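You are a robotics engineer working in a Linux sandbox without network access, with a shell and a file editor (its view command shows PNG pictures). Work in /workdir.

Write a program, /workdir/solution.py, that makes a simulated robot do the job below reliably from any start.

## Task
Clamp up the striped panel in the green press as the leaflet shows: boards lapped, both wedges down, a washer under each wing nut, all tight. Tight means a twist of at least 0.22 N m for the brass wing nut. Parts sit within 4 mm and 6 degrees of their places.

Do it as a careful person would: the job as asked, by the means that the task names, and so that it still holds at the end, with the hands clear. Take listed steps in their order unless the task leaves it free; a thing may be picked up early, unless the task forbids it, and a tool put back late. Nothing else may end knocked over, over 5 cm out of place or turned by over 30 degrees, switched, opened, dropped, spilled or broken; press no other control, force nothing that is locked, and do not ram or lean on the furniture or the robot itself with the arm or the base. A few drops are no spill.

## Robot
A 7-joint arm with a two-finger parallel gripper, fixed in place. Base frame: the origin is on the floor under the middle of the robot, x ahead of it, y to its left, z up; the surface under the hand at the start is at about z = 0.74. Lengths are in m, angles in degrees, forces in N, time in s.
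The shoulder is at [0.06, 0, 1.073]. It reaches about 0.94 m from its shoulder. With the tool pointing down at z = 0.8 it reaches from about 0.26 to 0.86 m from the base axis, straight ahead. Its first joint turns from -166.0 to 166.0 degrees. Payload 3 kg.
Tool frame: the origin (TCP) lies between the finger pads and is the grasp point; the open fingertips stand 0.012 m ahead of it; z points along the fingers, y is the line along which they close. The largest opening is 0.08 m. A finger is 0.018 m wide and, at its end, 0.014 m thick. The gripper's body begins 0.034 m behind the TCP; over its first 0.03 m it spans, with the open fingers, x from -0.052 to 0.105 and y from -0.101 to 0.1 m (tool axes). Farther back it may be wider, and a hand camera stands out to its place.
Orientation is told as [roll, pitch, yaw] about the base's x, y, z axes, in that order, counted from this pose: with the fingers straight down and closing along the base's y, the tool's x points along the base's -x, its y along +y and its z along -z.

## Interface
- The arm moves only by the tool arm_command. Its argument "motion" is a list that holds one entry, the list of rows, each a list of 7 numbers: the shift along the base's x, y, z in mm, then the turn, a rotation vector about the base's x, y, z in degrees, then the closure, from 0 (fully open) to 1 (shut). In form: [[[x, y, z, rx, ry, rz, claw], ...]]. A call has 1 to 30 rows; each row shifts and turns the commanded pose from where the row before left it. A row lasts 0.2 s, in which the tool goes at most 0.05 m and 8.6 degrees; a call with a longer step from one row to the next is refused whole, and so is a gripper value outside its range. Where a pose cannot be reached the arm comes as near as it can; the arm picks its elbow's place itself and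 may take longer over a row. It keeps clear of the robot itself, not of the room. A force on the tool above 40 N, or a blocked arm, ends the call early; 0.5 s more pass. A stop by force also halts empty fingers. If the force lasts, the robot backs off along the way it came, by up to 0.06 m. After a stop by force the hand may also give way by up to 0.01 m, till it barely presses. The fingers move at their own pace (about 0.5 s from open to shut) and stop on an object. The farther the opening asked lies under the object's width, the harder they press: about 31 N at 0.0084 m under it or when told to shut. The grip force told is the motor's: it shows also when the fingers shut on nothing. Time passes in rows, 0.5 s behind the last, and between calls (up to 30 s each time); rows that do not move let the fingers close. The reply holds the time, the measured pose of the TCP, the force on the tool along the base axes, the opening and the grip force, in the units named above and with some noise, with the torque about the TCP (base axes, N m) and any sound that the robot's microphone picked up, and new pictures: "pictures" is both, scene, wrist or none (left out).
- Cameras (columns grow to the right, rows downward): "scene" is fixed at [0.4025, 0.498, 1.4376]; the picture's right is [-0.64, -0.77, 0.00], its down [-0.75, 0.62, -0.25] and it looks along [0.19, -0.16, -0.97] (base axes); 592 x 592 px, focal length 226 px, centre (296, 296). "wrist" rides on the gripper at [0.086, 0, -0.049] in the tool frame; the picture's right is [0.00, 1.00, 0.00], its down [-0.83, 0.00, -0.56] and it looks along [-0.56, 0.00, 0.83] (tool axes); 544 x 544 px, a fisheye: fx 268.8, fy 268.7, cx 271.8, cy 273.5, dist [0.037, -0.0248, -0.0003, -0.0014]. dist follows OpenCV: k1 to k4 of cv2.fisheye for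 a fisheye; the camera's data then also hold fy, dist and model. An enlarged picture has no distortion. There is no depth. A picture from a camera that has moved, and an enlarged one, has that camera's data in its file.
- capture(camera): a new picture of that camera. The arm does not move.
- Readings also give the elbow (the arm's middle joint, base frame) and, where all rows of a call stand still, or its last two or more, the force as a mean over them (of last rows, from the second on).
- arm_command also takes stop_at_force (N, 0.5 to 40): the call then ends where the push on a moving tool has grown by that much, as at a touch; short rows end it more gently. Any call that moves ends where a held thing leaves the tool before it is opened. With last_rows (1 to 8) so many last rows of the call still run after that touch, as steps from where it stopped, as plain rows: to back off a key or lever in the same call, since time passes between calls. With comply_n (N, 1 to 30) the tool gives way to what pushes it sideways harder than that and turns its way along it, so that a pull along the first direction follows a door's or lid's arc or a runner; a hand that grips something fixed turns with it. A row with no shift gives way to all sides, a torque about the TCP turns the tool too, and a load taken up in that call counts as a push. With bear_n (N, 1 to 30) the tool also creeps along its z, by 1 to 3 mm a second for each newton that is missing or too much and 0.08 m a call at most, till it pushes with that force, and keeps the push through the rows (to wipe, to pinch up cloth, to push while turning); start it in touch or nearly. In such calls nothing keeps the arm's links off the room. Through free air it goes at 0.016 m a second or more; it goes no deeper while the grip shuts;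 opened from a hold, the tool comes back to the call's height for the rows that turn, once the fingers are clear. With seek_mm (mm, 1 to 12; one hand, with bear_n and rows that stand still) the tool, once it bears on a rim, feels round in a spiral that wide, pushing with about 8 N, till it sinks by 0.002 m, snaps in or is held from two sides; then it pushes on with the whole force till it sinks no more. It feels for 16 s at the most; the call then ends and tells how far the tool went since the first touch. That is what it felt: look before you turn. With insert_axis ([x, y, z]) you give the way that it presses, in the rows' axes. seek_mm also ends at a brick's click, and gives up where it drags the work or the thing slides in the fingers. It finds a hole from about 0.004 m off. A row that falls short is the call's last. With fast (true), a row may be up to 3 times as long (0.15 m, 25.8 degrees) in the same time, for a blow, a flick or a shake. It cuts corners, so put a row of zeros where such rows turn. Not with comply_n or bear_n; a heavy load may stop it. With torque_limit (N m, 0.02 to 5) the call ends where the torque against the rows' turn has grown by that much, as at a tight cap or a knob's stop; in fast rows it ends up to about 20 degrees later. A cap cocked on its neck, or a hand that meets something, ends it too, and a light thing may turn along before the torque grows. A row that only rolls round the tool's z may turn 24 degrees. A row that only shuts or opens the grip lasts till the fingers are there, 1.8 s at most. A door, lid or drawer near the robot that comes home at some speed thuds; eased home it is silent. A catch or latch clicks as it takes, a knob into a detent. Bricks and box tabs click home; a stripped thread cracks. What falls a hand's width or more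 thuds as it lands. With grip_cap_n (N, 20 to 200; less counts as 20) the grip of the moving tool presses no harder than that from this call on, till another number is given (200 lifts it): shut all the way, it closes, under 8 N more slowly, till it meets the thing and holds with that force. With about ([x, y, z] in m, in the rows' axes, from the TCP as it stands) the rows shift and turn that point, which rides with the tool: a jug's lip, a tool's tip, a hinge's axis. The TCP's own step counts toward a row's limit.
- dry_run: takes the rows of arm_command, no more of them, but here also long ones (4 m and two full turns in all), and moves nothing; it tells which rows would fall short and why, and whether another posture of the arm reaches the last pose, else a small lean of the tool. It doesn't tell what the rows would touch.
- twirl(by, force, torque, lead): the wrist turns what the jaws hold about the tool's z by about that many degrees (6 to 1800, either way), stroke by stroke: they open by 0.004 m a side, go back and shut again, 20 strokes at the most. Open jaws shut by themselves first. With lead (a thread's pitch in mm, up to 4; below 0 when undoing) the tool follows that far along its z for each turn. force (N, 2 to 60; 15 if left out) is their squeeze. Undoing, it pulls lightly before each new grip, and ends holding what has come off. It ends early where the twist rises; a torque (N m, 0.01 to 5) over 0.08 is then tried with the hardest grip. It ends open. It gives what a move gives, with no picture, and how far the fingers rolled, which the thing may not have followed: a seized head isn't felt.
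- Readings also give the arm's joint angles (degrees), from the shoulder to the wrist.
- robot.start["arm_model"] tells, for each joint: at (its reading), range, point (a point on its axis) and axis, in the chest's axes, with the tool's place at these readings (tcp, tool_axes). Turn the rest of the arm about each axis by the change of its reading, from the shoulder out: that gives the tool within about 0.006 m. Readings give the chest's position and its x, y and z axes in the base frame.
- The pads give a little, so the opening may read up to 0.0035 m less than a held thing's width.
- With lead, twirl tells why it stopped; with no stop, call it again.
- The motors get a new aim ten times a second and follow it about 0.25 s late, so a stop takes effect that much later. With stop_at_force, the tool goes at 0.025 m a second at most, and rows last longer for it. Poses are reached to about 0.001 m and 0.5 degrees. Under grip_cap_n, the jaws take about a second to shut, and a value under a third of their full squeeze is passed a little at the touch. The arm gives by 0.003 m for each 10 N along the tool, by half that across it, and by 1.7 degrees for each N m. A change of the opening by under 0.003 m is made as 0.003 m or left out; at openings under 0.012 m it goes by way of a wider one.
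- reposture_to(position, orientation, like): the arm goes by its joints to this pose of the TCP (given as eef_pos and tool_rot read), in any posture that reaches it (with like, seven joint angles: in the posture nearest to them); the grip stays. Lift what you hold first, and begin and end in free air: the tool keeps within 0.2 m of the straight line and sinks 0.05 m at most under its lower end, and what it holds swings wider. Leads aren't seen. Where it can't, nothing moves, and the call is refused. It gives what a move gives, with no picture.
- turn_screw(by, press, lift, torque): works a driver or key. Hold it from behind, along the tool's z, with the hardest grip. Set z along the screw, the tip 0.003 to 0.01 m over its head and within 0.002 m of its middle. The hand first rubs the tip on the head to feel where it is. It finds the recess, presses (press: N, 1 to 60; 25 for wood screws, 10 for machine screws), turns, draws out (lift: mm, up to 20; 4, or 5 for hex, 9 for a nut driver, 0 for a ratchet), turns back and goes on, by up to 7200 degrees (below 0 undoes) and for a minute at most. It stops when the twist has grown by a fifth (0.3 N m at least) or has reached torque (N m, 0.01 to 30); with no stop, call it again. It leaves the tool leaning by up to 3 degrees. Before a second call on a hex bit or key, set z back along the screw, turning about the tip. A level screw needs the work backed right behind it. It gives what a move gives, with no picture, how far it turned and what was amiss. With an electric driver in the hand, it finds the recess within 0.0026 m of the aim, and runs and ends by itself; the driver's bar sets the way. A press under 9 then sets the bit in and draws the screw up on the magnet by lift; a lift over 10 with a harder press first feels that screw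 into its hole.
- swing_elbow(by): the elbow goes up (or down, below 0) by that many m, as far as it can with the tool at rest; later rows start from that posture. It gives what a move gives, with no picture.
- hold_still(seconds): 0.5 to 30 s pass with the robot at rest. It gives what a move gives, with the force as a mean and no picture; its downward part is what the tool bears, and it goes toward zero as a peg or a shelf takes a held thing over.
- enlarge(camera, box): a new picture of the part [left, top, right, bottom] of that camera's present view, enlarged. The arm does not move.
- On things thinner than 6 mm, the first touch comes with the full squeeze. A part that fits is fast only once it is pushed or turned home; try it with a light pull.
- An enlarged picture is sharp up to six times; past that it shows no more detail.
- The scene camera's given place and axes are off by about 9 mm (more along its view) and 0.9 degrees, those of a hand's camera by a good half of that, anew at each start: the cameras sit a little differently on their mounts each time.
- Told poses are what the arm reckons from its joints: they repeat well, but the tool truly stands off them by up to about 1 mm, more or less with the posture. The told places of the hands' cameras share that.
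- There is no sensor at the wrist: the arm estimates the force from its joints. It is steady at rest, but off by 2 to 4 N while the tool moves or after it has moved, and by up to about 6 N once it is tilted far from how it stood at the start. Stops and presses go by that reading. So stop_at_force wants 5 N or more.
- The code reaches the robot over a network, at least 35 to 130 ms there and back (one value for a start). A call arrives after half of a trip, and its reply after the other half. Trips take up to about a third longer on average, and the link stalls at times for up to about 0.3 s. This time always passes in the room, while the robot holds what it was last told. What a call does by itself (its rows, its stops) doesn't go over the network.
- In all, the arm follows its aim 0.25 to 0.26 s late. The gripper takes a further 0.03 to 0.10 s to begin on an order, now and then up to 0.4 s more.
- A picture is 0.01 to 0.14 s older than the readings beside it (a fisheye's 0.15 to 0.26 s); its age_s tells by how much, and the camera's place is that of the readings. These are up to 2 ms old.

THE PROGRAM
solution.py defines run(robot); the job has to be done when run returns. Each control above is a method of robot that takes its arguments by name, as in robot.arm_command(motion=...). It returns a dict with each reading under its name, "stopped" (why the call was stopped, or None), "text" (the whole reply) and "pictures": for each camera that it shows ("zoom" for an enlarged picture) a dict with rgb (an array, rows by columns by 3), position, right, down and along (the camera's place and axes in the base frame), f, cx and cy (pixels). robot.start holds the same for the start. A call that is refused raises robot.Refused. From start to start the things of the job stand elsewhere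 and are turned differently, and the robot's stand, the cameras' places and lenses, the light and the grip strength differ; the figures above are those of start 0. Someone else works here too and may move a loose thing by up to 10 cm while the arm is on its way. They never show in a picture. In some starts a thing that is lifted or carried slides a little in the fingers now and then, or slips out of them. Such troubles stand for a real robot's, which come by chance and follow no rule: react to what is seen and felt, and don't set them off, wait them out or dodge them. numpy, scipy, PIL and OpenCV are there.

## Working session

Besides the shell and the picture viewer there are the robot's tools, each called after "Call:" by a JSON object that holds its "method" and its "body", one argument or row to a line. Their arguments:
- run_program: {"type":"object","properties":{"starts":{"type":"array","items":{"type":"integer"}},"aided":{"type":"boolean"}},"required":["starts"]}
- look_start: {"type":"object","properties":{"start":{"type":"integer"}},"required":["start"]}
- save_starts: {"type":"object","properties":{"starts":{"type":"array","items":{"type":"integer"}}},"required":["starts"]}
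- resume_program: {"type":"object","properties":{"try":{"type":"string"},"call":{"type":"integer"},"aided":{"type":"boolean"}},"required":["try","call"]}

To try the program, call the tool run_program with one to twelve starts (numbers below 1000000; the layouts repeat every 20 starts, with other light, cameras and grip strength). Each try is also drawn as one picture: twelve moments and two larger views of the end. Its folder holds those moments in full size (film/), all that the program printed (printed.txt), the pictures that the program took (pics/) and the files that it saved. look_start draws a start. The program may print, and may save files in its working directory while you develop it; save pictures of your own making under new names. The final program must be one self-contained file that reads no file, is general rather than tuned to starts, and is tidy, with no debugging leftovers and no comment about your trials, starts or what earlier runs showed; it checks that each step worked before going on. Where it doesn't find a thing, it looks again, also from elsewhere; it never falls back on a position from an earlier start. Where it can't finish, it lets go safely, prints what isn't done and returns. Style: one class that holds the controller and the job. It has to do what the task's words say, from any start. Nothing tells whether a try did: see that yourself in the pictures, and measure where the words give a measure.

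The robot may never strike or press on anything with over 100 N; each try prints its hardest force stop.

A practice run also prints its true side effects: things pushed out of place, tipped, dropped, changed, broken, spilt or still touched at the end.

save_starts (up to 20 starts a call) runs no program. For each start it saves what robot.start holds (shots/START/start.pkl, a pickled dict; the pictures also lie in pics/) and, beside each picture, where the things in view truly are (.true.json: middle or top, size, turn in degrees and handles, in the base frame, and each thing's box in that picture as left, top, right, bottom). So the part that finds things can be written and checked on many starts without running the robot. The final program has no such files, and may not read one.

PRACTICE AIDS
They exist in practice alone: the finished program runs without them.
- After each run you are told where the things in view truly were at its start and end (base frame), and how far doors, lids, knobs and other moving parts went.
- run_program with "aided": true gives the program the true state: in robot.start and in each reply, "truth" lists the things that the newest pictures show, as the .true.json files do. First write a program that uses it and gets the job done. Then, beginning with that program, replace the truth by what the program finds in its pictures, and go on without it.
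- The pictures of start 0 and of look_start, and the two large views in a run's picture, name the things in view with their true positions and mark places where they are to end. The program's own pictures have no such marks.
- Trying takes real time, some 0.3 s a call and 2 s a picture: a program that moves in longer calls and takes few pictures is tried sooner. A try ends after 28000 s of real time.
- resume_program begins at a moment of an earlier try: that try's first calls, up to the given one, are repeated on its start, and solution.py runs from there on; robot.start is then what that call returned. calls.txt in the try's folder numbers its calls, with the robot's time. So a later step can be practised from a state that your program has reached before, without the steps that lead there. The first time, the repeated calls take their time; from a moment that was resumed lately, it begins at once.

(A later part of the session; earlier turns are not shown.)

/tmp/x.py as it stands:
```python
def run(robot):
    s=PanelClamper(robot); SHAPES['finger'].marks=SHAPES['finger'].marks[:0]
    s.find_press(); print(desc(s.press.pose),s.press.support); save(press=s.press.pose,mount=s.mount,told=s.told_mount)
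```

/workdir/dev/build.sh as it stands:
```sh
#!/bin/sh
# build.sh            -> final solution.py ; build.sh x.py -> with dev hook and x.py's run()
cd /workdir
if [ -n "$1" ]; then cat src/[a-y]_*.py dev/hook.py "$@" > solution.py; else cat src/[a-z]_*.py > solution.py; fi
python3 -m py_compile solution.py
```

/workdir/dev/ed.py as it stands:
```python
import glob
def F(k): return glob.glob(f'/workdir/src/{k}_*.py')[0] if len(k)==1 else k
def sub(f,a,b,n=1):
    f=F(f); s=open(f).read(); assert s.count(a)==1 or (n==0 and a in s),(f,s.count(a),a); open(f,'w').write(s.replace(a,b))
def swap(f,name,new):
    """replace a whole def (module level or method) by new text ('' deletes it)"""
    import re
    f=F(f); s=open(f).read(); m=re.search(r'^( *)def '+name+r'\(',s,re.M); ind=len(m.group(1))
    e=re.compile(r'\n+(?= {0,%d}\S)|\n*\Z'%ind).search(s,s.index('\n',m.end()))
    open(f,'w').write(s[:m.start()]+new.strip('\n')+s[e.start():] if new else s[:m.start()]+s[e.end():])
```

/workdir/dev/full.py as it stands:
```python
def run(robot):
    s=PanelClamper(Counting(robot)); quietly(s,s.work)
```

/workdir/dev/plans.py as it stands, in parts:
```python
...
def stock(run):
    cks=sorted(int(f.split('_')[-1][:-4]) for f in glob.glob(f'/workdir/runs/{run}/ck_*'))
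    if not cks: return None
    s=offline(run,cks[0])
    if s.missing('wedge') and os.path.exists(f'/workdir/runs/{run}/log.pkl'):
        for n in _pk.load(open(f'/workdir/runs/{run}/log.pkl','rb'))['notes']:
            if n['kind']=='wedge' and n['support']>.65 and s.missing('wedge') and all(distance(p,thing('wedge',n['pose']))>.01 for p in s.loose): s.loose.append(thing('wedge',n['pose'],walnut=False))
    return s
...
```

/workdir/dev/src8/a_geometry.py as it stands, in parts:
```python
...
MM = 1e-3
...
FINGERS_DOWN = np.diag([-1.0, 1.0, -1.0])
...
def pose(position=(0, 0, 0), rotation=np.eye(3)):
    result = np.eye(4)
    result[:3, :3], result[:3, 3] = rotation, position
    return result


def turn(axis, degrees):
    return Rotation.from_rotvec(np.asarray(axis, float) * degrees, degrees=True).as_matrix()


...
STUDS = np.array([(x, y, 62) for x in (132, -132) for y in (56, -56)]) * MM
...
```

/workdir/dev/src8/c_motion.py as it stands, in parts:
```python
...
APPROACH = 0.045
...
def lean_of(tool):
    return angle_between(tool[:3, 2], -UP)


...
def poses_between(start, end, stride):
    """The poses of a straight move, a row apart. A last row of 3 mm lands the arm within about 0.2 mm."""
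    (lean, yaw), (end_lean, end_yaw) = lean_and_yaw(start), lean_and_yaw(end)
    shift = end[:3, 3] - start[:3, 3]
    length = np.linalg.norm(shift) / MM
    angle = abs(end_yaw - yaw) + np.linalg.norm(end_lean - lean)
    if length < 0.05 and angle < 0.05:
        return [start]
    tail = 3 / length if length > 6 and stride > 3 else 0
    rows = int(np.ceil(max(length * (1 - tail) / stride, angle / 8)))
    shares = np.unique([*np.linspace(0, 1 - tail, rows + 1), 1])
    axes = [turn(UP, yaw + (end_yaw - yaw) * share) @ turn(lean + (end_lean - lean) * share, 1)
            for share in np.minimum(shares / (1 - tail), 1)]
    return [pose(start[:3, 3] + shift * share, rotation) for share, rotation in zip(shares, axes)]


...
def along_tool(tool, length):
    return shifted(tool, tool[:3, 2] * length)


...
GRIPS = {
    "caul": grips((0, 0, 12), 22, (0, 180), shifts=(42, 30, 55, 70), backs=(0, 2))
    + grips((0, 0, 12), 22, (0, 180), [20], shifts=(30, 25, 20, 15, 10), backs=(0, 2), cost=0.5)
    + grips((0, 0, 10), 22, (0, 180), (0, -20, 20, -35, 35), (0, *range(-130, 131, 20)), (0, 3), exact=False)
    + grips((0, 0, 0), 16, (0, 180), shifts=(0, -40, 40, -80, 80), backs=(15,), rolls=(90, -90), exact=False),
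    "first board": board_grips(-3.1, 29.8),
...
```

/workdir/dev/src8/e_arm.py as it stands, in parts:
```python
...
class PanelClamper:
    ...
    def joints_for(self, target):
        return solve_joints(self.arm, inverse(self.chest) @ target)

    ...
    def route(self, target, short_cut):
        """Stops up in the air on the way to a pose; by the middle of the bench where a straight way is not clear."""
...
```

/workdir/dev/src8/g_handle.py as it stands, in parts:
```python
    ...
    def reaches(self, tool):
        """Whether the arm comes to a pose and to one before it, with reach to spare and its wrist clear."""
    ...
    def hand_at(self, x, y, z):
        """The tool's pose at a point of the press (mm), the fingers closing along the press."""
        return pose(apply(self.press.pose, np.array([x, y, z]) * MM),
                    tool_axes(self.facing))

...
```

Call:
{"method": "run_program", "body": {
  "starts": [61,64,65,66,68,70,72,73,75,76,77,79]
}}

```text
start 61: the program ran to its end; ended at 37 s after 10 calls; force stops 0; side effects: bp wedge0 is still touched; bp wedge0 does not stay where it was left; picture: runs/033_start61/film.png
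truly, at the start (base frame, m): walnut edge board middle [0.494, 0.459, 0.755], turned -85.0 degrees; pale lapped board middle [0.478, 0.651, 0.755], turned -85.0 degrees; walnut lapped board middle [0.272, 0.636, 0.755], turned 3.0 degrees; pale lapped board middle [0.489, 0.523, 0.755], turned -85.0 degrees; walnut lapped board middle [0.484, 0.587, 0.755], turned -85.0 degrees; pale edge board middle [0.351, 0.614, 0.755], turned 4.0 degrees; beech wedge middle [0.382, 0.427, 0.774], turned -24.0 degrees; beech wedge middle [0.3, 0.363, 0.752], turned -104.0 degrees; oak caul middle [0.461, 0.021, 0.756], turned 6.0 degrees; thick washer middle [0.479, -0.196, 0.758], turned -86.0 degrees; oak caul middle [0.539, -0.025, 0.756], turned 3.0 degrees; thick washer middle [0.518, -0.193, 0.758], turned -86.0 degrees; oak caul middle [0.451, -0.088, 0.756], turned 4.0 degrees; thick washer middle [0.558, -0.19, 0.758], turned -86.0 degrees; oak caul middle [0.455, -0.135, 0.756], turned 4.0 degrees; thick washer middle [0.597, -0.188, 0.758], turned -86.0 degrees
truly, at the end (base frame, m): walnut edge board middle [0.494, 0.46, 0.755], turned -85.0 degrees; pale lapped board middle [0.478, 0.651, 0.755], turned -85.0 degrees; pale lapped board middle [0.489, 0.523, 0.755], turned -85.0 degrees; walnut lapped board middle [0.483, 0.587, 0.755], turned -85.0 degrees; beech wedge middle [0.382, 0.421, 0.775], turned -23.0 degrees; beech wedge middle [0.3, 0.363, 0.752], turned -104.0 degrees; oak caul middle [0.461, 0.021, 0.756], turned 6.0 degrees; thick washer middle [0.479, -0.196, 0.758], turned -86.0 degrees; oak caul middle [0.539, -0.025, 0.756], turned 3.0 degrees; thick washer middle [0.518, -0.193, 0.758], turned -86.0 degrees; oak caul middle [0.451,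 -0.088, 0.756], turned 4.0 degrees; thick washer middle [0.558, -0.19, 0.758], turned -86.0 degrees; oak caul middle [0.455, -0.135, 0.756], turned 4.0 degrees; thick washer middle [0.597, -0.188, 0.758], turned -86.0 degrees; brass wing nut middle [0.321, -0.247, 0.754], turned -87.0 degrees; brass wing nut middle [0.361, -0.204, 0.759], turned -86.0 degrees
failed tries 0 |    [10] extra: {'hardest press of base, trunk or arm so far': '42 N', 'the wrist leant on something, up to 45 N': ''} | == call 10 t=37 cpu=2 real=41 end

start 64: the program ran to its end; ended at 53 s after 11 calls; force stops 0; side effects: none; picture: runs/033_start64/film.png
truly, at the start (base frame, m): walnut edge board middle [0.482, 0.423, 0.755], turned -83.0 degrees; pale lapped board middle [0.519, 0.643, 0.755], turned -66.0 degrees; walnut lapped board middle [0.238, 0.578, 0.755], turned 155.0 degrees; pale lapped board middle [0.474, 0.487, 0.755], turned -83.0 degrees; walnut lapped board middle [0.466, 0.55, 0.755], turned -83.0 degrees; pale edge board middle [0.338, 0.538, 0.755], turned 7.0 degrees; beech wedge middle [0.391, 0.628, 0.774], turned -60.0 degrees; beech wedge middle [0.246, 0.377, 0.774], turned -2.0 degrees; oak caul middle [0.398, -0.024, 0.756], turned 6.0 degrees; thick washer middle [0.439, -0.226, 0.758], turned -84.0 degrees; oak caul middle [0.403, -0.071, 0.756], turned 6.0 degrees; thick washer middle [0.479, -0.222, 0.758], turned -84.0 degrees; oak caul middle [0.408, -0.119, 0.756], turned 6.0 degrees; thick washer middle [0.518, -0.218, 0.758], turned -84.0 degrees; oak caul middle [0.413, -0.167, 0.756], turned 6.0 degrees; thick washer middle [0.557, -0.214, 0.758], turned -84.0 degrees
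truly, at the end (base frame, m): walnut edge board middle [0.482, 0.423, 0.755], turned -83.0 degrees; pale lapped board middle [0.519, 0.643, 0.755], turned -66.0 degrees; walnut lapped board middle [0.238, 0.578, 0.755], turned 155.0 degrees; pale lapped board middle [0.474, 0.487, 0.755], turned -83.0 degrees; walnut lapped board middle [0.466, 0.55, 0.755], turned -83.0 degrees; pale edge board middle [0.338, 0.538, 0.755], turned 7.0 degrees; beech wedge middle [0.391, 0.628, 0.774], turned -60.0 degrees; beech wedge middle [0.246, 0.377, 0.774], turned -2.0 degrees; oak caul middle [0.398, -0.024, 0.756], turned 6.0 degrees; thick washer middle [0.439, -0.226, 0.758], turned -84.0 degrees; oak caul middle [0.403, -0.071, 0.756], turned 6.0 degrees; thick washer middle [0.479, -0.222, 0.758], turned -84.0 degrees; oak caul middle [0.408, -0.119, 0.756], turned 6.0 degrees; thick washer middle [0.518, -0.218, 0.758], turned -84.0 degrees; oak caul middle [0.413, -0.167, 0.756], turned 6.0 degrees; thick washer middle [0.557, -0.214, 0.758], turned -84.0 degrees
failed tries 0 |    [11] extra: {'hardest press of base, trunk or arm so far': '32 N'} | == call 11 t=53 cpu=2 real=56 end

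start 65: the program ran to its end; ended at 37 s after 10 calls; force stops 0; side effects: bp bed is still touched; picture: runs/033_start65/film.png
truly, at the start (base frame, m): walnut edge board middle [0.56, 0.465, 0.755], turned -87.0 degrees; pale lapped board middle [0.55, 0.657, 0.755], turned -87.0 degrees; walnut lapped board middle [0.301, 0.561, 0.75], turned 3.0 degrees; pale lapped board middle [0.557, 0.529, 0.755], turned -87.0 degrees; walnut lapped board middle [0.553, 0.593, 0.755], turned -87.0 degrees; pale edge board middle [0.419, 0.564, 0.755], turned -9.0 degrees; beech wedge middle [0.446, 0.433, 0.774], turned -27.0 degrees; beech wedge middle [0.347, 0.436, 0.774], turned -154.0 degrees; oak caul middle [0.456, -0.003, 0.756], turned 1.0 degrees; thick washer middle [0.478, -0.208, 0.758], turned -89.0 degrees; oak caul middle [0.456, -0.051, 0.756], turned 1.0 degrees; thick washer middle [0.517, -0.208, 0.758], turned -89.0 degrees; oak caul middle [0.457, -0.099, 0.756], turned 1.0 degrees; thick washer middle [0.557, -0.208, 0.758], turned -89.0 degrees; oak caul middle [0.457, -0.147, 0.756], turned 1.0 degrees; thick washer middle [0.596, -0.207, 0.758], turned -89.0 degrees
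truly, at the end (base frame, m): walnut edge board middle [0.56, 0.465, 0.755], turned -87.0 degrees; walnut lapped board middle [0.301, 0.561, 0.75], turned 3.0 degrees; pale lapped board middle [0.557, 0.529, 0.755], turned -87.0 degrees; walnut lapped board middle [0.553, 0.593, 0.755], turned -87.0 degrees; oak caul middle [0.456, -0.003, 0.756], turned 1.0 degrees; thick washer middle [0.478, -0.208, 0.758], turned -89.0 degrees; oak caul middle [0.456, -0.051, 0.756], turned 1.0 degrees; thick washer middle [0.517, -0.208, 0.758], turned -89.0 degrees; oak caul middle [0.457, -0.099, 0.756], turned 1.0 degrees; thick washer middle [0.557, -0.208, 0.758], turned -89.0 degrees; oak caul middle [0.457, -0.147, 0.756], turned 1.0 degrees; thick washer middle [0.596, -0.207, 0.758], turned -89.0 degrees; brass wing nut middle [0.296, -0.193, 0.759], turned 2.0 degrees; brass wing nut middle [0.326, -0.237, 0.759], turned -126.0 degrees; brass wing nut middle [0.4, -0.231, 0.759], turned -86.0 degrees; brass wing nut middle [0.438, -0.209, 0.759], turned -89.0 degrees
failed tries 0 |    [10] extra: {'the wrist leant on something, up to 143 N': ''} | == call 10 t=37 cpu=2 real=37 end

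start 66: the program ran to its end; ended at 18 s after 5 calls; force stops 0; side effects: bp bed is still touched; picture: runs/033_start66/film.png
truly, at the start (base frame, m): walnut edge board middle [0.58, 0.294, 0.755], turned -97.0 degrees; pale lapped board middle [0.604, 0.485, 0.755], turned -97.0 degrees; walnut lapped board middle [0.4, 0.45, 0.755], turned -7.0 degrees; pale lapped board middle [0.588, 0.358, 0.755], turned -97.0 degrees; walnut lapped board middle [0.596, 0.421, 0.755], turned -97.0 degrees; pale edge board middle [0.456, 0.466, 0.755], turned 171.0 degrees; beech wedge middle [0.444, 0.257, 0.763], turned -95.0 degrees; beech wedge middle [0.401, 0.292, 0.774], turned -28.0 degrees; oak caul middle [0.452, -0.144, 0.756], turned -11.0 degrees; thick washer middle [0.433, -0.35, 0.758], turned -101.0 degrees; oak caul middle [0.443, -0.191, 0.756], turned -11.0 degrees; thick washer middle [0.472, -0.357, 0.758], turned -101.0 degrees; oak caul middle [0.434, -0.238, 0.756], turned -11.0 degrees; thick washer middle [0.511, -0.365, 0.758], turned -101.0 degrees; oak caul middle [0.425, -0.285, 0.756], turned -11.0 degrees; thick washer middle [0.549, -0.372, 0.758], turned -101.0 degrees
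truly, at the end (base frame, m): walnut edge board middle [0.58, 0.294, 0.755], turned -97.0 degrees; pale lapped board middle [0.604, 0.485, 0.755], turned -97.0 degrees; walnut lapped board middle [0.4, 0.45, 0.755], turned -7.0 degrees; pale lapped board middle [0.588, 0.358, 0.755], turned -97.0 degrees; walnut lapped board middle [0.596, 0.421, 0.755], turned -97.0 degrees; pale edge board middle [0.456, 0.466, 0.755], turned 171.0 degrees; beech wedge middle [0.444, 0.257, 0.763], turned -95.0 degrees; beech wedge middle [0.401, 0.292, 0.774], turned -28.0 degrees; oak caul middle [0.452, -0.144, 0.756], turned -11.0 degrees; brass wing nut middle [0.261, -0.317, 0.759], turned 179.0 degrees; brass wing nut middle [0.248, -0.175, 0.748], turned -114.0 degrees; panel press middle [0.486, 0.076, 0.781], turned -97.0 degrees; caul parts board middle [0.432, -0.252, 0.748], turned -101.0 degrees; clamped panel leaflet middle [0.778, -0.039, 0.873], turned -95.0 degrees
failed tries 0 |    [5] extra: {'out of reach, approached as far as the arm can': 'row 2 (row 2: joint 6, 7 at its end (1 is at the shoulder); short by 0.012 m and 0.0 | == call 5 t=18 cpu=1 real=18 end

start 68: the program ran to its end; ended at 45 s after 11 calls; force stops 0; side effects: none; picture: runs/033_start68/film.png
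truly, at the start (base frame, m): walnut edge board middle [0.093, 0.694, 0.755], turned -37.0 degrees; pale lapped board middle [-0.06, 0.81, 0.755], turned -37.0 degrees; walnut lapped board middle [-0.195, 0.668, 0.755], turned -133.0 degrees; pale lapped board middle [0.042, 0.733, 0.755], turned -37.0 degrees; walnut lapped board middle [-0.009, 0.771, 0.755], turned -37.0 degrees; pale edge board middle [-0.09, 0.671, 0.755], turned 53.0 degrees; beech wedge middle [0.013, 0.594, 0.774], turned -37.0 degrees; beech wedge middle [-0.048, 0.516, 0.774], turned 155.0 degrees; oak caul middle [0.36, 0.41, 0.748], turned -131.0 degrees; thick washer middle [0.554, 0.255, 0.758], turned -38.0 degrees; oak caul middle [0.417, 0.337, 0.756], turned 52.0 degrees; thick washer middle [0.578, 0.286, 0.758], turned -38.0 degrees; oak caul middle [0.455, 0.307, 0.756], turned 52.0 degrees; thick washer middle [0.602, 0.318, 0.758], turned -38.0 degrees; oak caul middle [0.492, 0.278, 0.756], turned 52.0 degrees; thick washer middle [0.626, 0.349, 0.758], turned -38.0 degrees
truly, at the end (base frame, m): walnut edge board middle [0.093, 0.694, 0.755], turned -37.0 degrees; pale lapped board middle [-0.06, 0.81, 0.755], turned -37.0 degrees; walnut lapped board middle [-0.195, 0.668, 0.755], turned -133.0 degrees; pale lapped board middle [0.042, 0.733, 0.755], turned -37.0 degrees; walnut lapped board middle [-0.009, 0.771, 0.755], turned -37.0 degrees; pale edge board middle [-0.09, 0.671, 0.755], turned 53.0 degrees; beech wedge middle [0.013, 0.594, 0.774], turned -37.0 degrees; beech wedge middle [-0.048, 0.516, 0.774], turned 155.0 degrees; oak caul middle [0.36, 0.41, 0.748], turned -131.0 degrees; thick washer middle [0.554, 0.255, 0.758], turned -38.0 degrees; oak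 caul middle [0.417, 0.337, 0.756], turned 52.0 degrees; thick washer middle [0.578, 0.286, 0.758], turned -38.0 degrees; oak caul middle [0.455, 0.307, 0.756], turned 52.0 degrees; thick washer middle [0.602, 0.318, 0.758], turned -38.0 degrees; oak caul middle [0.492, 0.278, 0.756], turned 52.0 degrees; thick washer middle [0.626, 0.349, 0.758], turned -38.0 degrees
failed tries 0 | Stopped because the arm did not reach its goal. Not done: finding the press and the parts, the lower cauls, the boards, the wedges, the upper cauls, t | == call 11 t=45 cpu=2 real=41 end

start 70: the program ran to its end; ended at 39 s after 10 calls; force stops 0; side effects: none; picture: runs/033_start70/film.png
truly, at the start (base frame, m): walnut edge board middle [0.219, 0.621, 0.755], turned -45.0 degrees; pale lapped board middle [0.049, 0.78, 0.751], turned -44.0 degrees; walnut lapped board middle [-0.034, 0.549, 0.755], turned -163.0 degrees; pale lapped board middle [0.174, 0.667, 0.755], turned -45.0 degrees; walnut lapped board middle [0.129, 0.712, 0.755], turned -45.0 degrees; pale edge board middle [0.035, 0.625, 0.755], turned 45.0 degrees; beech wedge middle [0.075, 0.503, 0.774], turned -112.0 degrees; beech wedge middle [0.068, 0.445, 0.774], turned -13.0 degrees; oak caul middle [0.476, 0.267, 0.756], turned 43.0 degrees; thick washer middle [0.631, 0.13, 0.758], turned -47.0 degrees; oak caul middle [0.508, 0.232, 0.756], turned 43.0 degrees; thick washer middle [0.66, 0.157, 0.758], turned -47.0 degrees; oak caul middle [0.541, 0.197, 0.756], turned 43.0 degrees; thick washer middle [0.689, 0.185, 0.758], turned -47.0 degrees; oak caul middle [0.574, 0.162, 0.756], turned 43.0 degrees; thick washer middle [0.718, 0.212, 0.758], turned -47.0 degrees
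truly, at the end (base frame, m): walnut edge board middle [0.219, 0.621, 0.755], turned -45.0 degrees; pale lapped board middle [0.049, 0.78, 0.751], turned -44.0 degrees; walnut lapped board middle [-0.034, 0.549, 0.755], turned -163.0 degrees; pale lapped board middle [0.174, 0.667, 0.755], turned -45.0 degrees; walnut lapped board middle [0.129, 0.712, 0.755], turned -45.0 degrees; pale edge board middle [0.035, 0.625, 0.755], turned 45.0 degrees; beech wedge middle [0.075, 0.503, 0.774], turned -112.0 degrees; beech wedge middle [0.068, 0.445, 0.774], turned -13.0 degrees; oak caul middle [0.476, 0.267, 0.756], turned 43.0 degrees; thick washer middle [0.631, 0.13, 0.758], turned -47.0 degrees; oak caul middle [0.508, 0.232, 0.756], turned 43.0 degrees; thick washer middle [0.66, 0.157, 0.758], turned -47.0 degrees; oak caul middle [0.541, 0.197, 0.756], turned 43.0 degrees; thick washer middle [0.689, 0.185, 0.758], turned -47.0 degrees; oak caul middle [0.574, 0.162, 0.756], turned 43.0 degrees; thick washer middle [0.718, 0.212, 0.758], turned -47.0 degrees
failed tries 0 |    [10] extra: {'hardest press of base, trunk or arm so far': '39 N', 'the wrist leant on something, up to 49 N': ''} | == call 10 t=38 cpu=2 real=37 end

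start 72: the program ran to its end; ended at 11 s after 4 calls; force stops 0; side effects: bp wedge0 is still touched; picture: runs/033_start72/film.png
truly, at the start (base frame, m): walnut edge board middle [0.415, 0.607, 0.755], turned -57.0 degrees; pale lapped board middle [0.352, 0.796, 0.755], turned -65.0 degrees; walnut lapped board middle [0.157, 0.597, 0.755], turned -179.0 degrees; pale lapped board middle [0.38, 0.661, 0.755], turned -57.0 degrees; walnut lapped board middle [0.345, 0.715, 0.755], turned -57.0 degrees; pale edge board middle [0.235, 0.648, 0.755], turned 33.0 degrees; beech wedge middle [0.305, 0.541, 0.774], turned -57.0 degrees; beech wedge middle [0.253, 0.417, 0.751], turned -145.0 degrees; oak caul middle [0.594, 0.194, 0.756], turned 33.0 degrees; thick washer middle [0.723, 0.033, 0.758], turned -57.0 degrees; oak caul middle [0.62, 0.154, 0.756], turned 33.0 degrees; thick washer middle [0.756, 0.054, 0.758], turned -57.0 degrees; oak caul middle [0.646, 0.114, 0.756], turned 33.0 degrees; thick washer middle [0.789, 0.076, 0.758], turned -57.0 degrees; oak caul middle [0.673, 0.074, 0.756], turned 33.0 degrees; thick washer middle [0.822, 0.097, 0.758], turned -57.0 degrees
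truly, at the end (base frame, m): walnut edge board middle [0.411, 0.606, 0.755], turned -57.0 degrees; pale lapped board middle [0.349, 0.795, 0.755], turned -65.0 degrees; walnut lapped board middle [0.133, 0.595, 0.755], turned 179.0 degrees; pale lapped board middle [0.376, 0.66, 0.755], turned -57.0 degrees; walnut lapped board middle [0.341, 0.714, 0.755], turned -57.0 degrees; pale edge board middle [0.232, 0.647, 0.755], turned 33.0 degrees; beech wedge middle [0.297, 0.543, 0.776], turned -62.0 degrees; beech wedge middle [0.253, 0.417, 0.751], turned -145.0 degrees; oak caul middle [0.594, 0.194, 0.756], turned 33.0 degrees; thick washer middle [0.723, 0.033, 0.758], turned -57.0 degrees; oak caul middle [0.62, 0.154, 0.756], turned 33.0 degrees; thick washer middle [0.756, 0.054, 0.758], turned -57.0 degrees; oak caul middle [0.646, 0.114, 0.756], turned 33.0 degrees; thick washer middle [0.789, 0.076, 0.758], turned -57.0 degrees; oak caul middle [0.673, 0.074, 0.756], turned 33.0 degrees; thick washer middle [0.822, 0.097, 0.758], turned -57.0 degrees
failed tries 0 |    [4] extra: {'the wrist leant on something, up to 59 N': '', 'hardest press of base, trunk or arm so far': '58 N'} | == call 4 t=11 cpu=1 real=13 end

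start 73: the program ran to its end; ended at 17 s after 5 calls; force stops 0; side effects: bp bed is still touched; picture: runs/033_start73/film.png
truly, at the start (base frame, m): walnut edge board middle [0.54, 0.332, 0.755], turned -91.0 degrees; pale lapped board middle [0.579, 0.527, 0.755], turned -101.0 degrees; walnut lapped board middle [0.346, 0.469, 0.755], turned -1.0 degrees; pale lapped board middle [0.542, 0.396, 0.755], turned -91.0 degrees; walnut lapped board middle [0.543, 0.46, 0.755], turned -91.0 degrees; pale edge board middle [0.416, 0.467, 0.755], turned -1.0 degrees; beech wedge middle [0.414, 0.278, 0.751], turned -163.0 degrees; beech wedge middle [0.27, 0.369, 0.751], turned 85.0 degrees; oak caul middle [0.461, -0.127, 0.756], turned 4.0 degrees; thick washer middle [0.497, -0.331, 0.758], turned -86.0 degrees; oak caul middle [0.465, -0.175, 0.756], turned 4.0 degrees; thick washer middle [0.536, -0.328, 0.758], turned -86.0 degrees; oak caul middle [0.469, -0.222, 0.756], turned 4.0 degrees; thick washer middle [0.575, -0.325, 0.758], turned -86.0 degrees; oak caul middle [0.472, -0.27, 0.756], turned 4.0 degrees; thick washer middle [0.615, -0.322, 0.758], turned -86.0 degrees
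truly, at the end (base frame, m): walnut lapped board middle [0.346, 0.469, 0.755], turned -1.0 degrees; pale edge board middle [0.416, 0.467, 0.755], turned -1.0 degrees; beech wedge middle [0.27, 0.369, 0.751], turned 85.0 degrees; oak caul middle [0.461, -0.127, 0.756], turned 4.0 degrees; thick washer middle [0.497, -0.331, 0.758], turned -86.0 degrees; oak caul middle [0.465, -0.175, 0.756], turned 4.0 degrees; thick washer middle [0.536, -0.328, 0.758], turned -86.0 degrees; oak caul middle [0.469, -0.222, 0.756], turned 4.0 degrees; thick washer middle [0.575, -0.325, 0.758], turned -86.0 degrees; oak caul middle [0.472, -0.27, 0.756], turned 4.0 degrees; thick washer middle [0.615, -0.322, 0.758], turned -86.0 degrees; brass wing nut middle [0.306, -0.404, 0.748], turned -179.0 degrees; brass wing nut middle [0.377, -0.394, 0.748], turned -176.0 degrees; brass wing nut middle [0.418, -0.336, 0.759], turned -86.0 degrees; brass wing nut middle [0.457, -0.334, 0.759], turned -86.0 degrees; panel press middle [0.473, 0.078, 0.781], turned -90.0 degrees
failed tries 0 |    [5] extra: {'the wrist leant on something, up to 36 N': ''} | == call 5 t=17 cpu=1 real=20 end

start 75: the program ran to its end; ended at 12 s after 4 calls; force stops 0; side effects: none; picture: runs/033_start75/film.png
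truly, at the start (base frame, m): walnut edge board middle [0.175, 0.647, 0.755], turned -52.0 degrees; pale lapped board middle [0.057, 0.798, 0.755], turned -52.0 degrees; walnut lapped board middle [-0.111, 0.67, 0.755], turned -146.0 degrees; pale lapped board middle [0.136, 0.697, 0.755], turned -52.0 degrees; walnut lapped board middle [0.096, 0.748, 0.755], turned -52.0 degrees; pale edge board middle [-0.007, 0.672, 0.755], turned 38.0 degrees; beech wedge middle [-0.003, 0.523, 0.774], turned 80.0 degrees; beech wedge middle [0.076, 0.492, 0.752], turned -53.0 degrees; oak caul middle [0.412, 0.273, 0.756], turned 37.0 degrees; thick washer middle [0.553, 0.121, 0.758], turned -53.0 degrees; oak caul middle [0.441, 0.235, 0.756], turned 37.0 degrees; thick washer middle [0.584, 0.145, 0.758], turned -53.0 degrees; oak caul middle [0.47, 0.196, 0.756], turned 37.0 degrees; thick washer middle [0.616, 0.168, 0.758], turned -53.0 degrees; oak caul middle [0.499, 0.158, 0.756], turned 37.0 degrees; brass wing nut middle [0.426, 0.026, 0.759], turned -53.0 degrees
truly, at the end (base frame, m): walnut edge board middle [0.175, 0.647, 0.755], turned -52.0 degrees; pale lapped board middle [0.136, 0.697, 0.755], turned -52.0 degrees; beech wedge middle [0.076, 0.492, 0.752], turned -53.0 degrees; oak caul middle [0.412, 0.273, 0.756], turned 37.0 degrees; thick washer middle [0.553, 0.121, 0.758], turned -53.0 degrees; oak caul middle [0.441, 0.235, 0.756], turned 37.0 degrees; thick washer middle [0.584, 0.145, 0.758], turned -53.0 degrees; oak caul middle [0.47, 0.196, 0.756], turned 37.0 degrees; thick washer middle [0.616, 0.168, 0.758], turned -53.0 degrees; oak caul middle [0.499, 0.158, 0.756], turned 37.0 degrees; brass wing nut middle [0.426, 0.026, 0.759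], turned -53.0 degrees; brass wing nut middle [0.458, 0.049, 0.759], turned -53.0 degrees; brass wing nut middle [0.49, 0.073, 0.759], turned -53.0 degrees; brass wing nut middle [0.521, 0.097, 0.759], turned -53.0 degrees; panel press middle [0.28, 0.441, 0.781], turned -52.0 degrees; clamped panel leaflet middle [0.451, 0.712, 0.873], turned -37.0 degrees
failed tries 0 |    [4] extra: {'hardest press of base, trunk or arm so far': '52 N', 'the wrist leant on something, up to 75 N': ''} | == call 4 t=12 cpu=1 real=15 end

start 76: the program ran to its end; ended at 10 s after 3 calls; force stops 0; side effects: bp caul1 is still touched; picture: runs/033_start76/film.png
truly, at the start (base frame, m): walnut edge board middle [0.446, 0.492, 0.755], turned -96.0 degrees; pale lapped board middle [0.507, 0.726, 0.755], turned -87.0 degrees; walnut lapped board middle [0.235, 0.596, 0.755], turned 10.0 degrees; pale lapped board middle [0.441, 0.562, 0.755], turned -80.0 degrees; walnut lapped board middle [0.43, 0.625, 0.755], turned -80.0 degrees; pale edge board middle [0.304, 0.607, 0.755], turned 10.0 degrees; beech wedge middle [0.176, 0.462, 0.751], turned -83.0 degrees; beech wedge middle [0.279, 0.481, 0.774], turned -180.0 degrees; oak caul middle [0.443, 0.059, 0.756], turned 6.0 degrees; thick washer middle [0.485, -0.144, 0.758], turned -84.0 degrees; oak caul middle [0.448, 0.011, 0.756], turned 6.0 degrees; thick washer middle [0.524, -0.14, 0.758], turned -84.0 degrees; oak caul middle [0.453, -0.037, 0.756], turned 6.0 degrees; thick washer middle [0.563, -0.136, 0.758], turned -84.0 degrees; oak caul middle [0.447, -0.089, 0.756], turned -178.0 degrees; thick washer middle [0.603, -0.131, 0.758], turned -84.0 degrees
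truly, at the end (base frame, m): walnut edge board middle [0.446, 0.492, 0.755], turned -96.0 degrees; walnut lapped board middle [0.235, 0.596, 0.755], turned 10.0 degrees; pale lapped board middle [0.441, 0.562, 0.755], turned -80.0 degrees; walnut lapped board middle [0.43, 0.625, 0.755], turned -80.0 degrees; pale edge board middle [0.304, 0.607, 0.755], turned 10.0 degrees; beech wedge middle [0.176, 0.462, 0.751], turned -83.0 degrees; beech wedge middle [0.279, 0.481, 0.774], turned -180.0 degrees; oak caul middle [0.422, 0.06, 0.756], turned 6.0 degrees; thick washer middle [0.485, -0.144, 0.758], turned -84.0 degrees; oak caul middle [0.353, -0.028, 0.756], turned 9.0 degrees; thick washer middle [0.524, -0.14, 0.758], turned -84.0 degrees; oak caul middle [0.454, -0.045, 0.756], turned 10.0 degrees; thick washer middle [0.563, -0.136, 0.758], turned -84.0 degrees; oak caul middle [0.446, -0.089, 0.756], turned -178.0 degrees; thick washer middle [0.602, -0.131, 0.758], turned -84.0 degrees; brass wing nut middle [0.32, -0.219, 0.748], turned -175.0 degrees
failed tries 0 |    [3] extra: {'hardest press of base, trunk or arm so far': '58 N', 'the forearm leant on something, up to 62 N': ''} | == call 3 t=10 cpu=1 real=17 end

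start 77: the program ran to its end; ended at 18 s after 5 calls; force stops 0; side effects: bp bed is still touched; picture: runs/033_start77/film.png
truly, at the start (base frame, m): walnut edge board middle [0.59, -0.039, 0.755], turned -138.0 degrees; pale lapped board middle [0.849, 0.019, 0.755], turned -162.0 degrees; walnut lapped board middle [0.581, 0.158, 0.755], turned -44.0 degrees; pale lapped board middle [0.675, -0.029, 0.755], turned -134.0 degrees; walnut lapped board middle [0.72, 0.016, 0.755], turned -134.0 degrees; pale edge board middle [0.631, 0.109, 0.755], turned -44.0 degrees; beech wedge middle [0.521, 0.061, 0.774], turned -94.0 degrees; beech wedge middle [0.41, 0.057, 0.752], turned 26.0 degrees; oak caul middle [0.254, -0.316, 0.756], turned -43.0 degrees; thick washer middle [0.127, -0.48, 0.758], turned -133.0 degrees; oak caul middle [0.221, -0.351, 0.756], turned -43.0 degrees; thick washer middle [0.156, -0.507, 0.758], turned -133.0 degrees; oak caul middle [0.188, -0.386, 0.756], turned -43.0 degrees; thick washer middle [0.185, -0.534, 0.758], turned -133.0 degrees; oak caul middle [0.155, -0.421, 0.756], turned -43.0 degrees; thick washer middle [0.214, -0.561, 0.758], turned -133.0 degrees
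truly, at the end (base frame, m): walnut edge board middle [0.59, -0.039, 0.755], turned -138.0 degrees; pale lapped board middle [0.849, 0.019, 0.755], turned -162.0 degrees; walnut lapped board middle [0.581, 0.158, 0.755], turned -44.0 degrees; pale lapped board middle [0.675, -0.029, 0.755], turned -134.0 degrees; walnut lapped board middle [0.72, 0.016, 0.755], turned -134.0 degrees; pale edge board middle [0.631, 0.109, 0.755], turned -44.0 degrees; beech wedge middle [0.521, 0.061, 0.774], turned -94.0 degrees; beech wedge middle [0.41, 0.057, 0.752], turned 26.0 degrees; oak caul middle [0.254, -0.316, 0.756], turned -43.0 degrees; thick washer middle [0.127, -0.48, 0.758], turned -133.0 degrees; oak caul middle [0.221, -0.351, 0.756], turned -43.0 degrees; thick washer middle [0.156, -0.507, 0.758], turned -133.0 degrees; oak caul middle [0.188, -0.386, 0.756], turned -43.0 degrees; thick washer middle [0.185, -0.534, 0.758], turned -133.0 degrees; oak caul middle [0.155, -0.421, 0.756], turned -43.0 degrees; thick washer middle [0.214, -0.561, 0.758], turned -133.0 degrees
failed tries 0 |    [5] extra: {'the wrist leant on something, up to 14 N': ''} | == call 5 t=18 cpu=1 real=19 end

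start 79: the program ran to its end; ended at 17 s after 5 calls; force stops 0; side effects: none; picture: runs/033_start79/film.png
truly, at the start (base frame, m): walnut edge board middle [0.458, 0.429, 0.755], turned -77.0 degrees; pale lapped board middle [0.415, 0.616, 0.755], turned -77.0 degrees; walnut lapped board middle [0.236, 0.513, 0.755], turned 13.0 degrees; pale lapped board middle [0.492, 0.509, 0.755], turned -74.0 degrees; walnut lapped board middle [0.429, 0.554, 0.755], turned -77.0 degrees; pale edge board middle [0.304, 0.528, 0.755], turned 13.0 degrees; beech wedge middle [0.334, 0.341, 0.755], turned 34.0 degrees; beech wedge middle [0.411, 0.361, 0.766], turned 27.0 degrees; oak caul middle [0.441, -0.04, 0.756], turned 5.0 degrees; thick washer middle [0.479, -0.244, 0.758], turned -85.0 degrees; oak caul middle [0.445, -0.088, 0.756], turned 5.0 degrees; thick washer middle [0.518, -0.241, 0.758], turned -85.0 degrees; oak caul middle [0.449, -0.136, 0.756], turned 5.0 degrees; thick washer middle [0.557, -0.237, 0.758], turned -85.0 degrees; oak caul middle [0.453, -0.184, 0.756], turned 5.0 degrees; thick washer middle [0.597, -0.234, 0.758], turned -85.0 degrees
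truly, at the end (base frame, m): walnut edge board middle [0.458, 0.429, 0.755], turned -77.0 degrees; pale lapped board middle [0.415, 0.616, 0.755], turned -77.0 degrees; walnut lapped board middle [0.236, 0.513, 0.755], turned 13.0 degrees; walnut lapped board middle [0.429, 0.554, 0.755], turned -77.0 degrees; pale edge board middle [0.304, 0.528, 0.755], turned 13.0 degrees; beech wedge middle [0.334, 0.341, 0.755], turned 34.0 degrees; beech wedge middle [0.411, 0.361, 0.766], turned 27.0 degrees; oak caul middle [0.441, -0.04, 0.756], turned 5.0 degrees; thick washer middle [0.479, -0.244, 0.758], turned -85.0 degrees; oak caul middle [0.445, -0.088, 0.756], turned 5.0 degrees; thick washer middle [0.518, -0.241, 0.758], turned -85.0 degrees; oak caul middle [0.449, -0.136, 0.756], turned 5.0 degrees; thick washer middle [0.557, -0.237, 0.758], turned -85.0 degrees; oak caul middle [0.453, -0.184, 0.756], turned 5.0 degrees; thick washer middle [0.597, -0.234, 0.758], turned -85.0 degrees; brass wing nut middle [0.321, -0.257, 0.759], turned -85.0 degrees
failed tries 0 |    [5] extra: {'the wrist leant on something, up to 39 N': '', 'hardest press of base, trunk or arm so far': '50 N'} | == call 5 t=17 cpu=1 real=15 end
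```

```bash
cd /workdir && for s in 76 72 66 68; do echo "# $s"; cut -c1-260 runs/033_start$s/out.txt | head -8; cut -c1-200 runs/033_start$s/calls.txt | head -4; done; diff <(sed -n '/^def poses_between/,/^def roll_rows/p;/^def rows_between/,/^def roll_rows/p' dev/src7/c_motion.py) <(sed -n '/^def poses_between/,/^def roll_rows/p' src/c_motion.py) | head -70
```

```text
# 76
   [1] arm_command stopped: stopped in row 23: the arm was blocked; the commanded pose is now the  [0.5469, -0.0167, 1.0416] [-4.0, 0.9, -0.7] [-0.02, 0.1, -0.55] 0.0799
   [1] extra: {'hardest press of base, trunk or arm so far': '34 N', 'the forearm leant on something, up to 49 N': ''}
Stopped because the arm was stopped on its way: stopped in row 23: the arm was blocked; the commanded pose is now the measured one. Not done: finding the press and the parts, the lower cauls, the boards, the wedges, the upper cauls, the washers, the wing nuts.
   [2] extra: {'hardest press of base, trunk or arm so far': '34 N'}
   [3] arm_command stopped: stopped in row 3: the arm was blocked (forearm on something outside);  [0.5497, -0.0158, 1.0403] [-4.6, 1.9, 0.8] [0.25, 0.1, -0.57] 0.0799
   [3] extra: {'hardest press of base, trunk or arm so far': '58 N', 'the forearm leant on something, up to 62 N': ''}
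== call 3 t=10 cpu=1 real=17 end
1 7.7 s arm_command
2 8.7 s arm_command
3 9.7 s arm_command
# 72
   [2] arm_command stopped: stopped in row 9: the arm was blocked (hand on something outside); the [0.1058, 0.495, 0.9999] [-2.8, -2.1, -3.2] [-1.19, 0.5, -0.19] 0.08
   [2] extra: {'hardest press of base, trunk or arm so far': '33 N', 'the wrist leant on something, up to 35 N': ''}
Stopped because the arm was stopped on its way: stopped in row 9: the arm was blocked (hand on something outside); the commanded pose is now the measured one. Not done: finding the press and the parts, the lower cauls, the boards, the wedges, the upper cauls, 
   [3] extra: {'the wrist leant on something, up to 8 N': '', 'hardest press of base, trunk or arm so far': '33 N'}
   [4] arm_command stopped: stopped in row 3: the arm was blocked (hand on something outside); the [0.1057, 0.5015, 0.9984] [-2.7, -0.2, -1.2] [-0.84, 0.29, -0.04] 0.08
   [4] extra: {'the wrist leant on something, up to 59 N': '', 'hardest press of base, trunk or arm so far': '58 N'}
== call 4 t=11 cpu=1 real=13 end
1 7.0 s arm_command
2 9.3 s arm_command
3 10.3 s arm_command
4 11.3 s arm_command
# 66
   [3] arm_command stopped: stopped in row 9: the arm was blocked (hand on something outside); the [0.4291, -0.0517, 1.0326] [-2.1, -1.5, 2.4] [-0.51, 0.47, -0.59] 0.0802
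   [3] extra: {'out of reach, approached as far as the arm can': 'row 9 (row 9: joint 6, 7 at its end (1 is at the shoulder); short by 0.004 m and 5.0 degrees)', 'the wrist leant on something, up to 47 N': ''}
Stopped because the arm was stopped on its way: stopped in row 9: the arm was blocked (hand on something outside); the commanded pose is now the measured one. Not done: finding the press and the parts, the lower cauls, the boards, the wedges, the upper cauls, 
   [4] extra: {'the wrist leant on something, up to 7 N': ''}
   [5] arm_command stopped: stopped in row 2: the arm was blocked (hand on something outside); the [0.4279, -0.0525, 1.0331] [-2.2, -2.3, 1.3] [-0.55, 0.36, -0.44] 0.0802
   [5] extra: {'out of reach, approached as far as the arm can': 'row 2 (row 2: joint 6, 7 at its end (1 is at the shoulder); short by 0.012 m and 0.0 degrees)', 'the wrist leant on something, up to 37 N': '', 'hardest press of base, trunk or a
== call 5 t=18 cpu=1 real=18 end
1 7.0 s arm_command
2 13.5 s arm_command
3 15.8 s arm_command
4 16.7 s arm_command
# 68
   [2] extra: {'out of reach, approached as far as the arm can': 'row 29 (row 29: joint 5, 7 at its end (1 is at the shoulder); short by 0.003 m and 6.0 degrees)'}
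   [3] extra: {'out of reach, approached as far as the arm can': 'row 1 (row 1: joint 5, 7 at its end (1 is at the shoulder); short by 0.002 m and 4.0 degrees)'}
   [4] extra: {'out of reach, approached as far as the arm can': 'row 1 (row 1: joint 5, 7 at its end (1 is at the shoulder); short by 0.002 m and 4.0 degrees)'}
   [6] extra: {'out of reach, approached as far as the arm can': 'row 16 (row 16: the arm is stretched; short by 0.002 m and 3.0 degrees)'}
   [7] extra: {'out of reach, approached as far as the arm can': 'row 29 (row 29: joint 5, 7 at its end (1 is at the shoulder); short by 0.002 m and 4.0 degrees)'}
Stopped because the arm did not reach its goal. Not done: finding the press and the parts, the lower cauls, the boards, the wedges, the upper cauls, the washers, the wing nuts.
== call 11 t=45 cpu=2 real=41 end
1 7.1 s arm_command
2 14.3 s arm_command
3 15.3 s arm_command
4 16.1 s arm_command
18d17
< def rows_between(start, end, stride):
20,21d18
<     way = poses_between(start, end, stride)
<     return [np.r_[(after - before)[:3, 3] / MM,
24d20
<                   Rotation.from_matrix(after[:3, :3] @ before[:3, :3].T).as_rotvec(degrees=True)]
26,28d21
<             for before, after in zip(way, way[1:])]
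< 
< 
31d23
< def roll_rows(degrees, stride=22.5):
```

```bash
cd /workdir && cat > /tmp/e.py <<'E'
exec(open('/workdir/dev/ed.py').read())
sub('c','''turn(lean + (end_lean - lean) * share, 1)
''','''turn(lean + (end_lean - lean) * share, 1) @ FINGERS_DOWN
''')
E
python3 /tmp/e.py; sh dev/build.sh dev/full.py; cat > /tmp/t2.py <<'E'
import sys; sys.argv=sys.argv[:1]
exec(open('/workdir/dev/plans.py').read())
for run in ('030_start57','032_start28'):
    s=stock(run); rng=np.random.default_rng(0); n=[0,0]; worst=0; low=9
    T=[p.pose@g.pose for p in s.loose for g in GRIPS[p.kind][:9:4] if lean_of(p.pose@g.pose)<40 and s.reaches(p.pose@g.pose)]+[s.hand_at(x,y,70) for x,y,_ in STUDS/MM]*4
    t0=time.time()
    for k in range(40):
        a,b=(along_tool(T[i],-APPROACH) for i in rng.choice(len(T),2))
        s.reading['eef_pos']=a[:3,3]; s.reading['tool_rot']=Rotation.from_matrix(a[:3,:3]@FINGERS_DOWN).as_euler('xyz',degrees=True)
        st=[a,*s.route(b,True),b]; n[len(st)>4]+=1
        W=[w for p,q in zip(st,st[1:]) for w in poses_between(p,q,40)]
        assert np.abs(W[0]-a).max()<1e-6 and np.abs(W[-1]-b).max()<1e-3
        worst=max(worst,max(map(lean_of,W))); bad=sum(s.joints_for(w) is None for w in W)
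        if bad: print('noIK',bad,len(W),len(st))
    print(run,n,worst,(time.time()-t0)/40)
E
python3 /tmp/t2.py
```

```text
030_start57 [35, 5] 28.462599685380333 0.040338766574859616
032_start28 [40, 0] 15.176184930090384 0.03972771167755127
```

Call:
{"method": "run_program", "body": {
  "starts": [68,70,73]
}}

```text
start 68: the program ran to its end; ended at 1438 s after 932 calls; force stops 0; side effects: none; picture: runs/034_start68/film.png
truly, at the start (base frame, m): walnut edge board middle [0.093, 0.694, 0.755], turned -37.0 degrees; pale lapped board middle [-0.06, 0.81, 0.755], turned -37.0 degrees; walnut lapped board middle [-0.195, 0.668, 0.755], turned -133.0 degrees; pale lapped board middle [0.042, 0.733, 0.755], turned -37.0 degrees; walnut lapped board middle [-0.009, 0.771, 0.755], turned -37.0 degrees; pale edge board middle [-0.09, 0.671, 0.755], turned 53.0 degrees; beech wedge middle [0.013, 0.594, 0.774], turned -37.0 degrees; beech wedge middle [-0.048, 0.516, 0.774], turned 155.0 degrees; oak caul middle [0.36, 0.41, 0.748], turned -131.0 degrees; thick washer middle [0.554, 0.255, 0.758], turned -38.0 degrees; oak caul middle [0.417, 0.337, 0.756], turned 52.0 degrees; thick washer middle [0.578, 0.286, 0.758], turned -38.0 degrees; oak caul middle [0.455, 0.307, 0.756], turned 52.0 degrees; thick washer middle [0.602, 0.318, 0.758], turned -38.0 degrees; oak caul middle [0.492, 0.278, 0.756], turned 52.0 degrees; thick washer middle [0.626, 0.349, 0.758], turned -38.0 degrees
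truly, at the end (base frame, m): walnut edge board middle [0.093, 0.694, 0.755], turned -37.0 degrees; pale lapped board middle [0.225, 0.499, 0.783], turned -37.0 degrees; walnut lapped board middle [0.15, 0.557, 0.783], turned -37.0 degrees; pale lapped board middle [0.175, 0.537, 0.783], turned -37.0 degrees; walnut lapped board middle [0.2, 0.519, 0.783], turned -37.0 degrees; pale edge board middle [-0.09, 0.671, 0.755], turned 53.0 degrees; beech wedge middle [0.013, 0.594, 0.774], turned -37.0 degrees; beech wedge middle [-0.048, 0.516, 0.774], turned 155.0 degrees; oak caul middle [0.36, 0.41, 0.748], turned -131.0 degrees; thick washer middle [0.554, 0.255, 0.758], turned -38.0 degrees; oak caul middle [0.25, 0.551, 0.768], turned 142.0 degrees; thick washer middle [0.578, 0.286, 0.758], turned -38.0 degrees; oak caul middle [0.455, 0.307, 0.756], turned 52.0 degrees; thick washer middle [0.602, 0.318, 0.758], turned -38.0 degrees; oak caul middle [0.181, 0.462, 0.768], turned 142.0 degrees; thick washer middle [0.626, 0.349, 0.758], turned -38.0 degrees
failed tries 6 | Stopped because every try with the lapped board failed. Not done: the boards, the wedges, the upper cauls, the washers, the wing nuts. | == call 932 t=1438 cpu=178 real=1868 end

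start 70: the program ran to its end; ended at 1887 s after 1317 calls; force stops 0; side effects: none; picture: runs/034_start70/film.png
truly, at the start (base frame, m): walnut edge board middle [0.219, 0.621, 0.755], turned -45.0 degrees; pale lapped board middle [0.049, 0.78, 0.751], turned -44.0 degrees; walnut lapped board middle [-0.034, 0.549, 0.755], turned -163.0 degrees; pale lapped board middle [0.174, 0.667, 0.755], turned -45.0 degrees; walnut lapped board middle [0.129, 0.712, 0.755], turned -45.0 degrees; pale edge board middle [0.035, 0.625, 0.755], turned 45.0 degrees; beech wedge middle [0.075, 0.503, 0.774], turned -112.0 degrees; beech wedge middle [0.068, 0.445, 0.774], turned -13.0 degrees; oak caul middle [0.476, 0.267, 0.756], turned 43.0 degrees; thick washer middle [0.631, 0.13, 0.758], turned -47.0 degrees; oak caul middle [0.508, 0.232, 0.756], turned 43.0 degrees; thick washer middle [0.66, 0.157, 0.758], turned -47.0 degrees; oak caul middle [0.541, 0.197, 0.756], turned 43.0 degrees; thick washer middle [0.689, 0.185, 0.758], turned -47.0 degrees; oak caul middle [0.574, 0.162, 0.756], turned 43.0 degrees; thick washer middle [0.718, 0.212, 0.758], turned -47.0 degrees
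truly, at the end (base frame, m): walnut edge board middle [0.27, 0.486, 0.783], turned -44.0 degrees; pale lapped board middle [0.335, 0.424, 0.783], turned -44.0 degrees; walnut lapped board middle [0.313, 0.444, 0.783], turned -44.0 degrees; pale lapped board middle [0.292, 0.465, 0.783], turned -44.0 degrees; walnut lapped board middle [0.356, 0.403, 0.783], turned -44.0 degrees; pale edge board middle [0.378, 0.381, 0.783], turned -44.0 degrees; beech wedge middle [0.384, 0.344, 0.786], turned 136.0 degrees; beech wedge middle [0.415, 0.375, 0.786], turned -45.0 degrees; oak caul middle [0.29, 0.388, 0.798], turned -44.0 degrees; thick washer middle [0.463, 0.376, 0.807], turned 9.0 degrees; oak caul middle [0.29, 0.388, 0.768], turned 136.0 degrees; thick washer middle [0.274, 0.56, 0.808], turned 23.0 degrees; oak caul middle [0.369, 0.468, 0.798], turned 136.0 degrees; thick washer middle [0.385, 0.296, 0.808], turned 12.0 degrees; oak caul middle [0.368, 0.467, 0.768], turned 136.0 degrees; thick washer middle [0.197, 0.48, 0.808], turned -136.0 degrees
failed tries 7 | The panel is clamped up. | == call 1317 t=1887 cpu=98 real=3945 end

start 73: the program ran to its end; ended at 2052 s after 1345 calls; force stops 1, the hardest at 40 N; side effects: none; picture: runs/034_start73/film.png
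truly, at the start (base frame, m): walnut edge board middle [0.54, 0.332, 0.755], turned -91.0 degrees; pale lapped board middle [0.579, 0.527, 0.755], turned -101.0 degrees; walnut lapped board middle [0.346, 0.469, 0.755], turned -1.0 degrees; pale lapped board middle [0.542, 0.396, 0.755], turned -91.0 degrees; walnut lapped board middle [0.543, 0.46, 0.755], turned -91.0 degrees; pale edge board middle [0.416, 0.467, 0.755], turned -1.0 degrees; beech wedge middle [0.414, 0.278, 0.751], turned -163.0 degrees; beech wedge middle [0.27, 0.369, 0.751], turned 85.0 degrees; oak caul middle [0.461, -0.127, 0.756], turned 4.0 degrees; thick washer middle [0.497, -0.331, 0.758], turned -86.0 degrees; oak caul middle [0.465, -0.175, 0.756], turned 4.0 degrees; thick washer middle [0.536, -0.328, 0.758], turned -86.0 degrees; oak caul middle [0.469, -0.222, 0.756], turned 4.0 degrees; thick washer middle [0.575, -0.325, 0.758], turned -86.0 degrees; oak caul middle [0.472, -0.27, 0.756], turned 4.0 degrees; thick washer middle [0.615, -0.322, 0.758], turned -86.0 degrees
truly, at the end (base frame, m): walnut edge board middle [0.473, 0.162, 0.783], turned -90.0 degrees; pale lapped board middle [0.473, 0.132, 0.783], turned -90.0 degrees; walnut lapped board middle [0.473, 0.102, 0.783], turned -90.0 degrees; pale lapped board middle [0.472, 0.073, 0.783], turned -89.0 degrees; walnut lapped board middle [0.472, 0.043, 0.783], turned 90.0 degrees; pale edge board middle [0.473, 0.012, 0.783], turned -90.0 degrees; beech wedge middle [0.451, -0.019, 0.786], turned -90.0 degrees; beech wedge middle [0.495, -0.018, 0.786], turned -90.0 degrees; oak caul middle [0.417, 0.078, 0.798], turned 90.0 degrees; thick washer middle [0.529, -0.053, 0.808], turned 139.0 degrees; oak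 caul middle [0.529, 0.08, 0.798], turned 91.0 degrees; thick washer middle [0.418, -0.053, 0.808], turned 141.0 degrees; oak caul middle [0.529, 0.079, 0.768], turned 90.0 degrees; thick washer middle [0.527, 0.212, 0.808], turned -35.0 degrees; oak caul middle [0.417, 0.079, 0.768], turned 90.0 degrees; thick washer middle [0.416, 0.211, 0.808], turned 140.0 degrees
failed tries 4 | The panel is clamped up. | == call 1345 t=2052 cpu=138 real=4088 end
```

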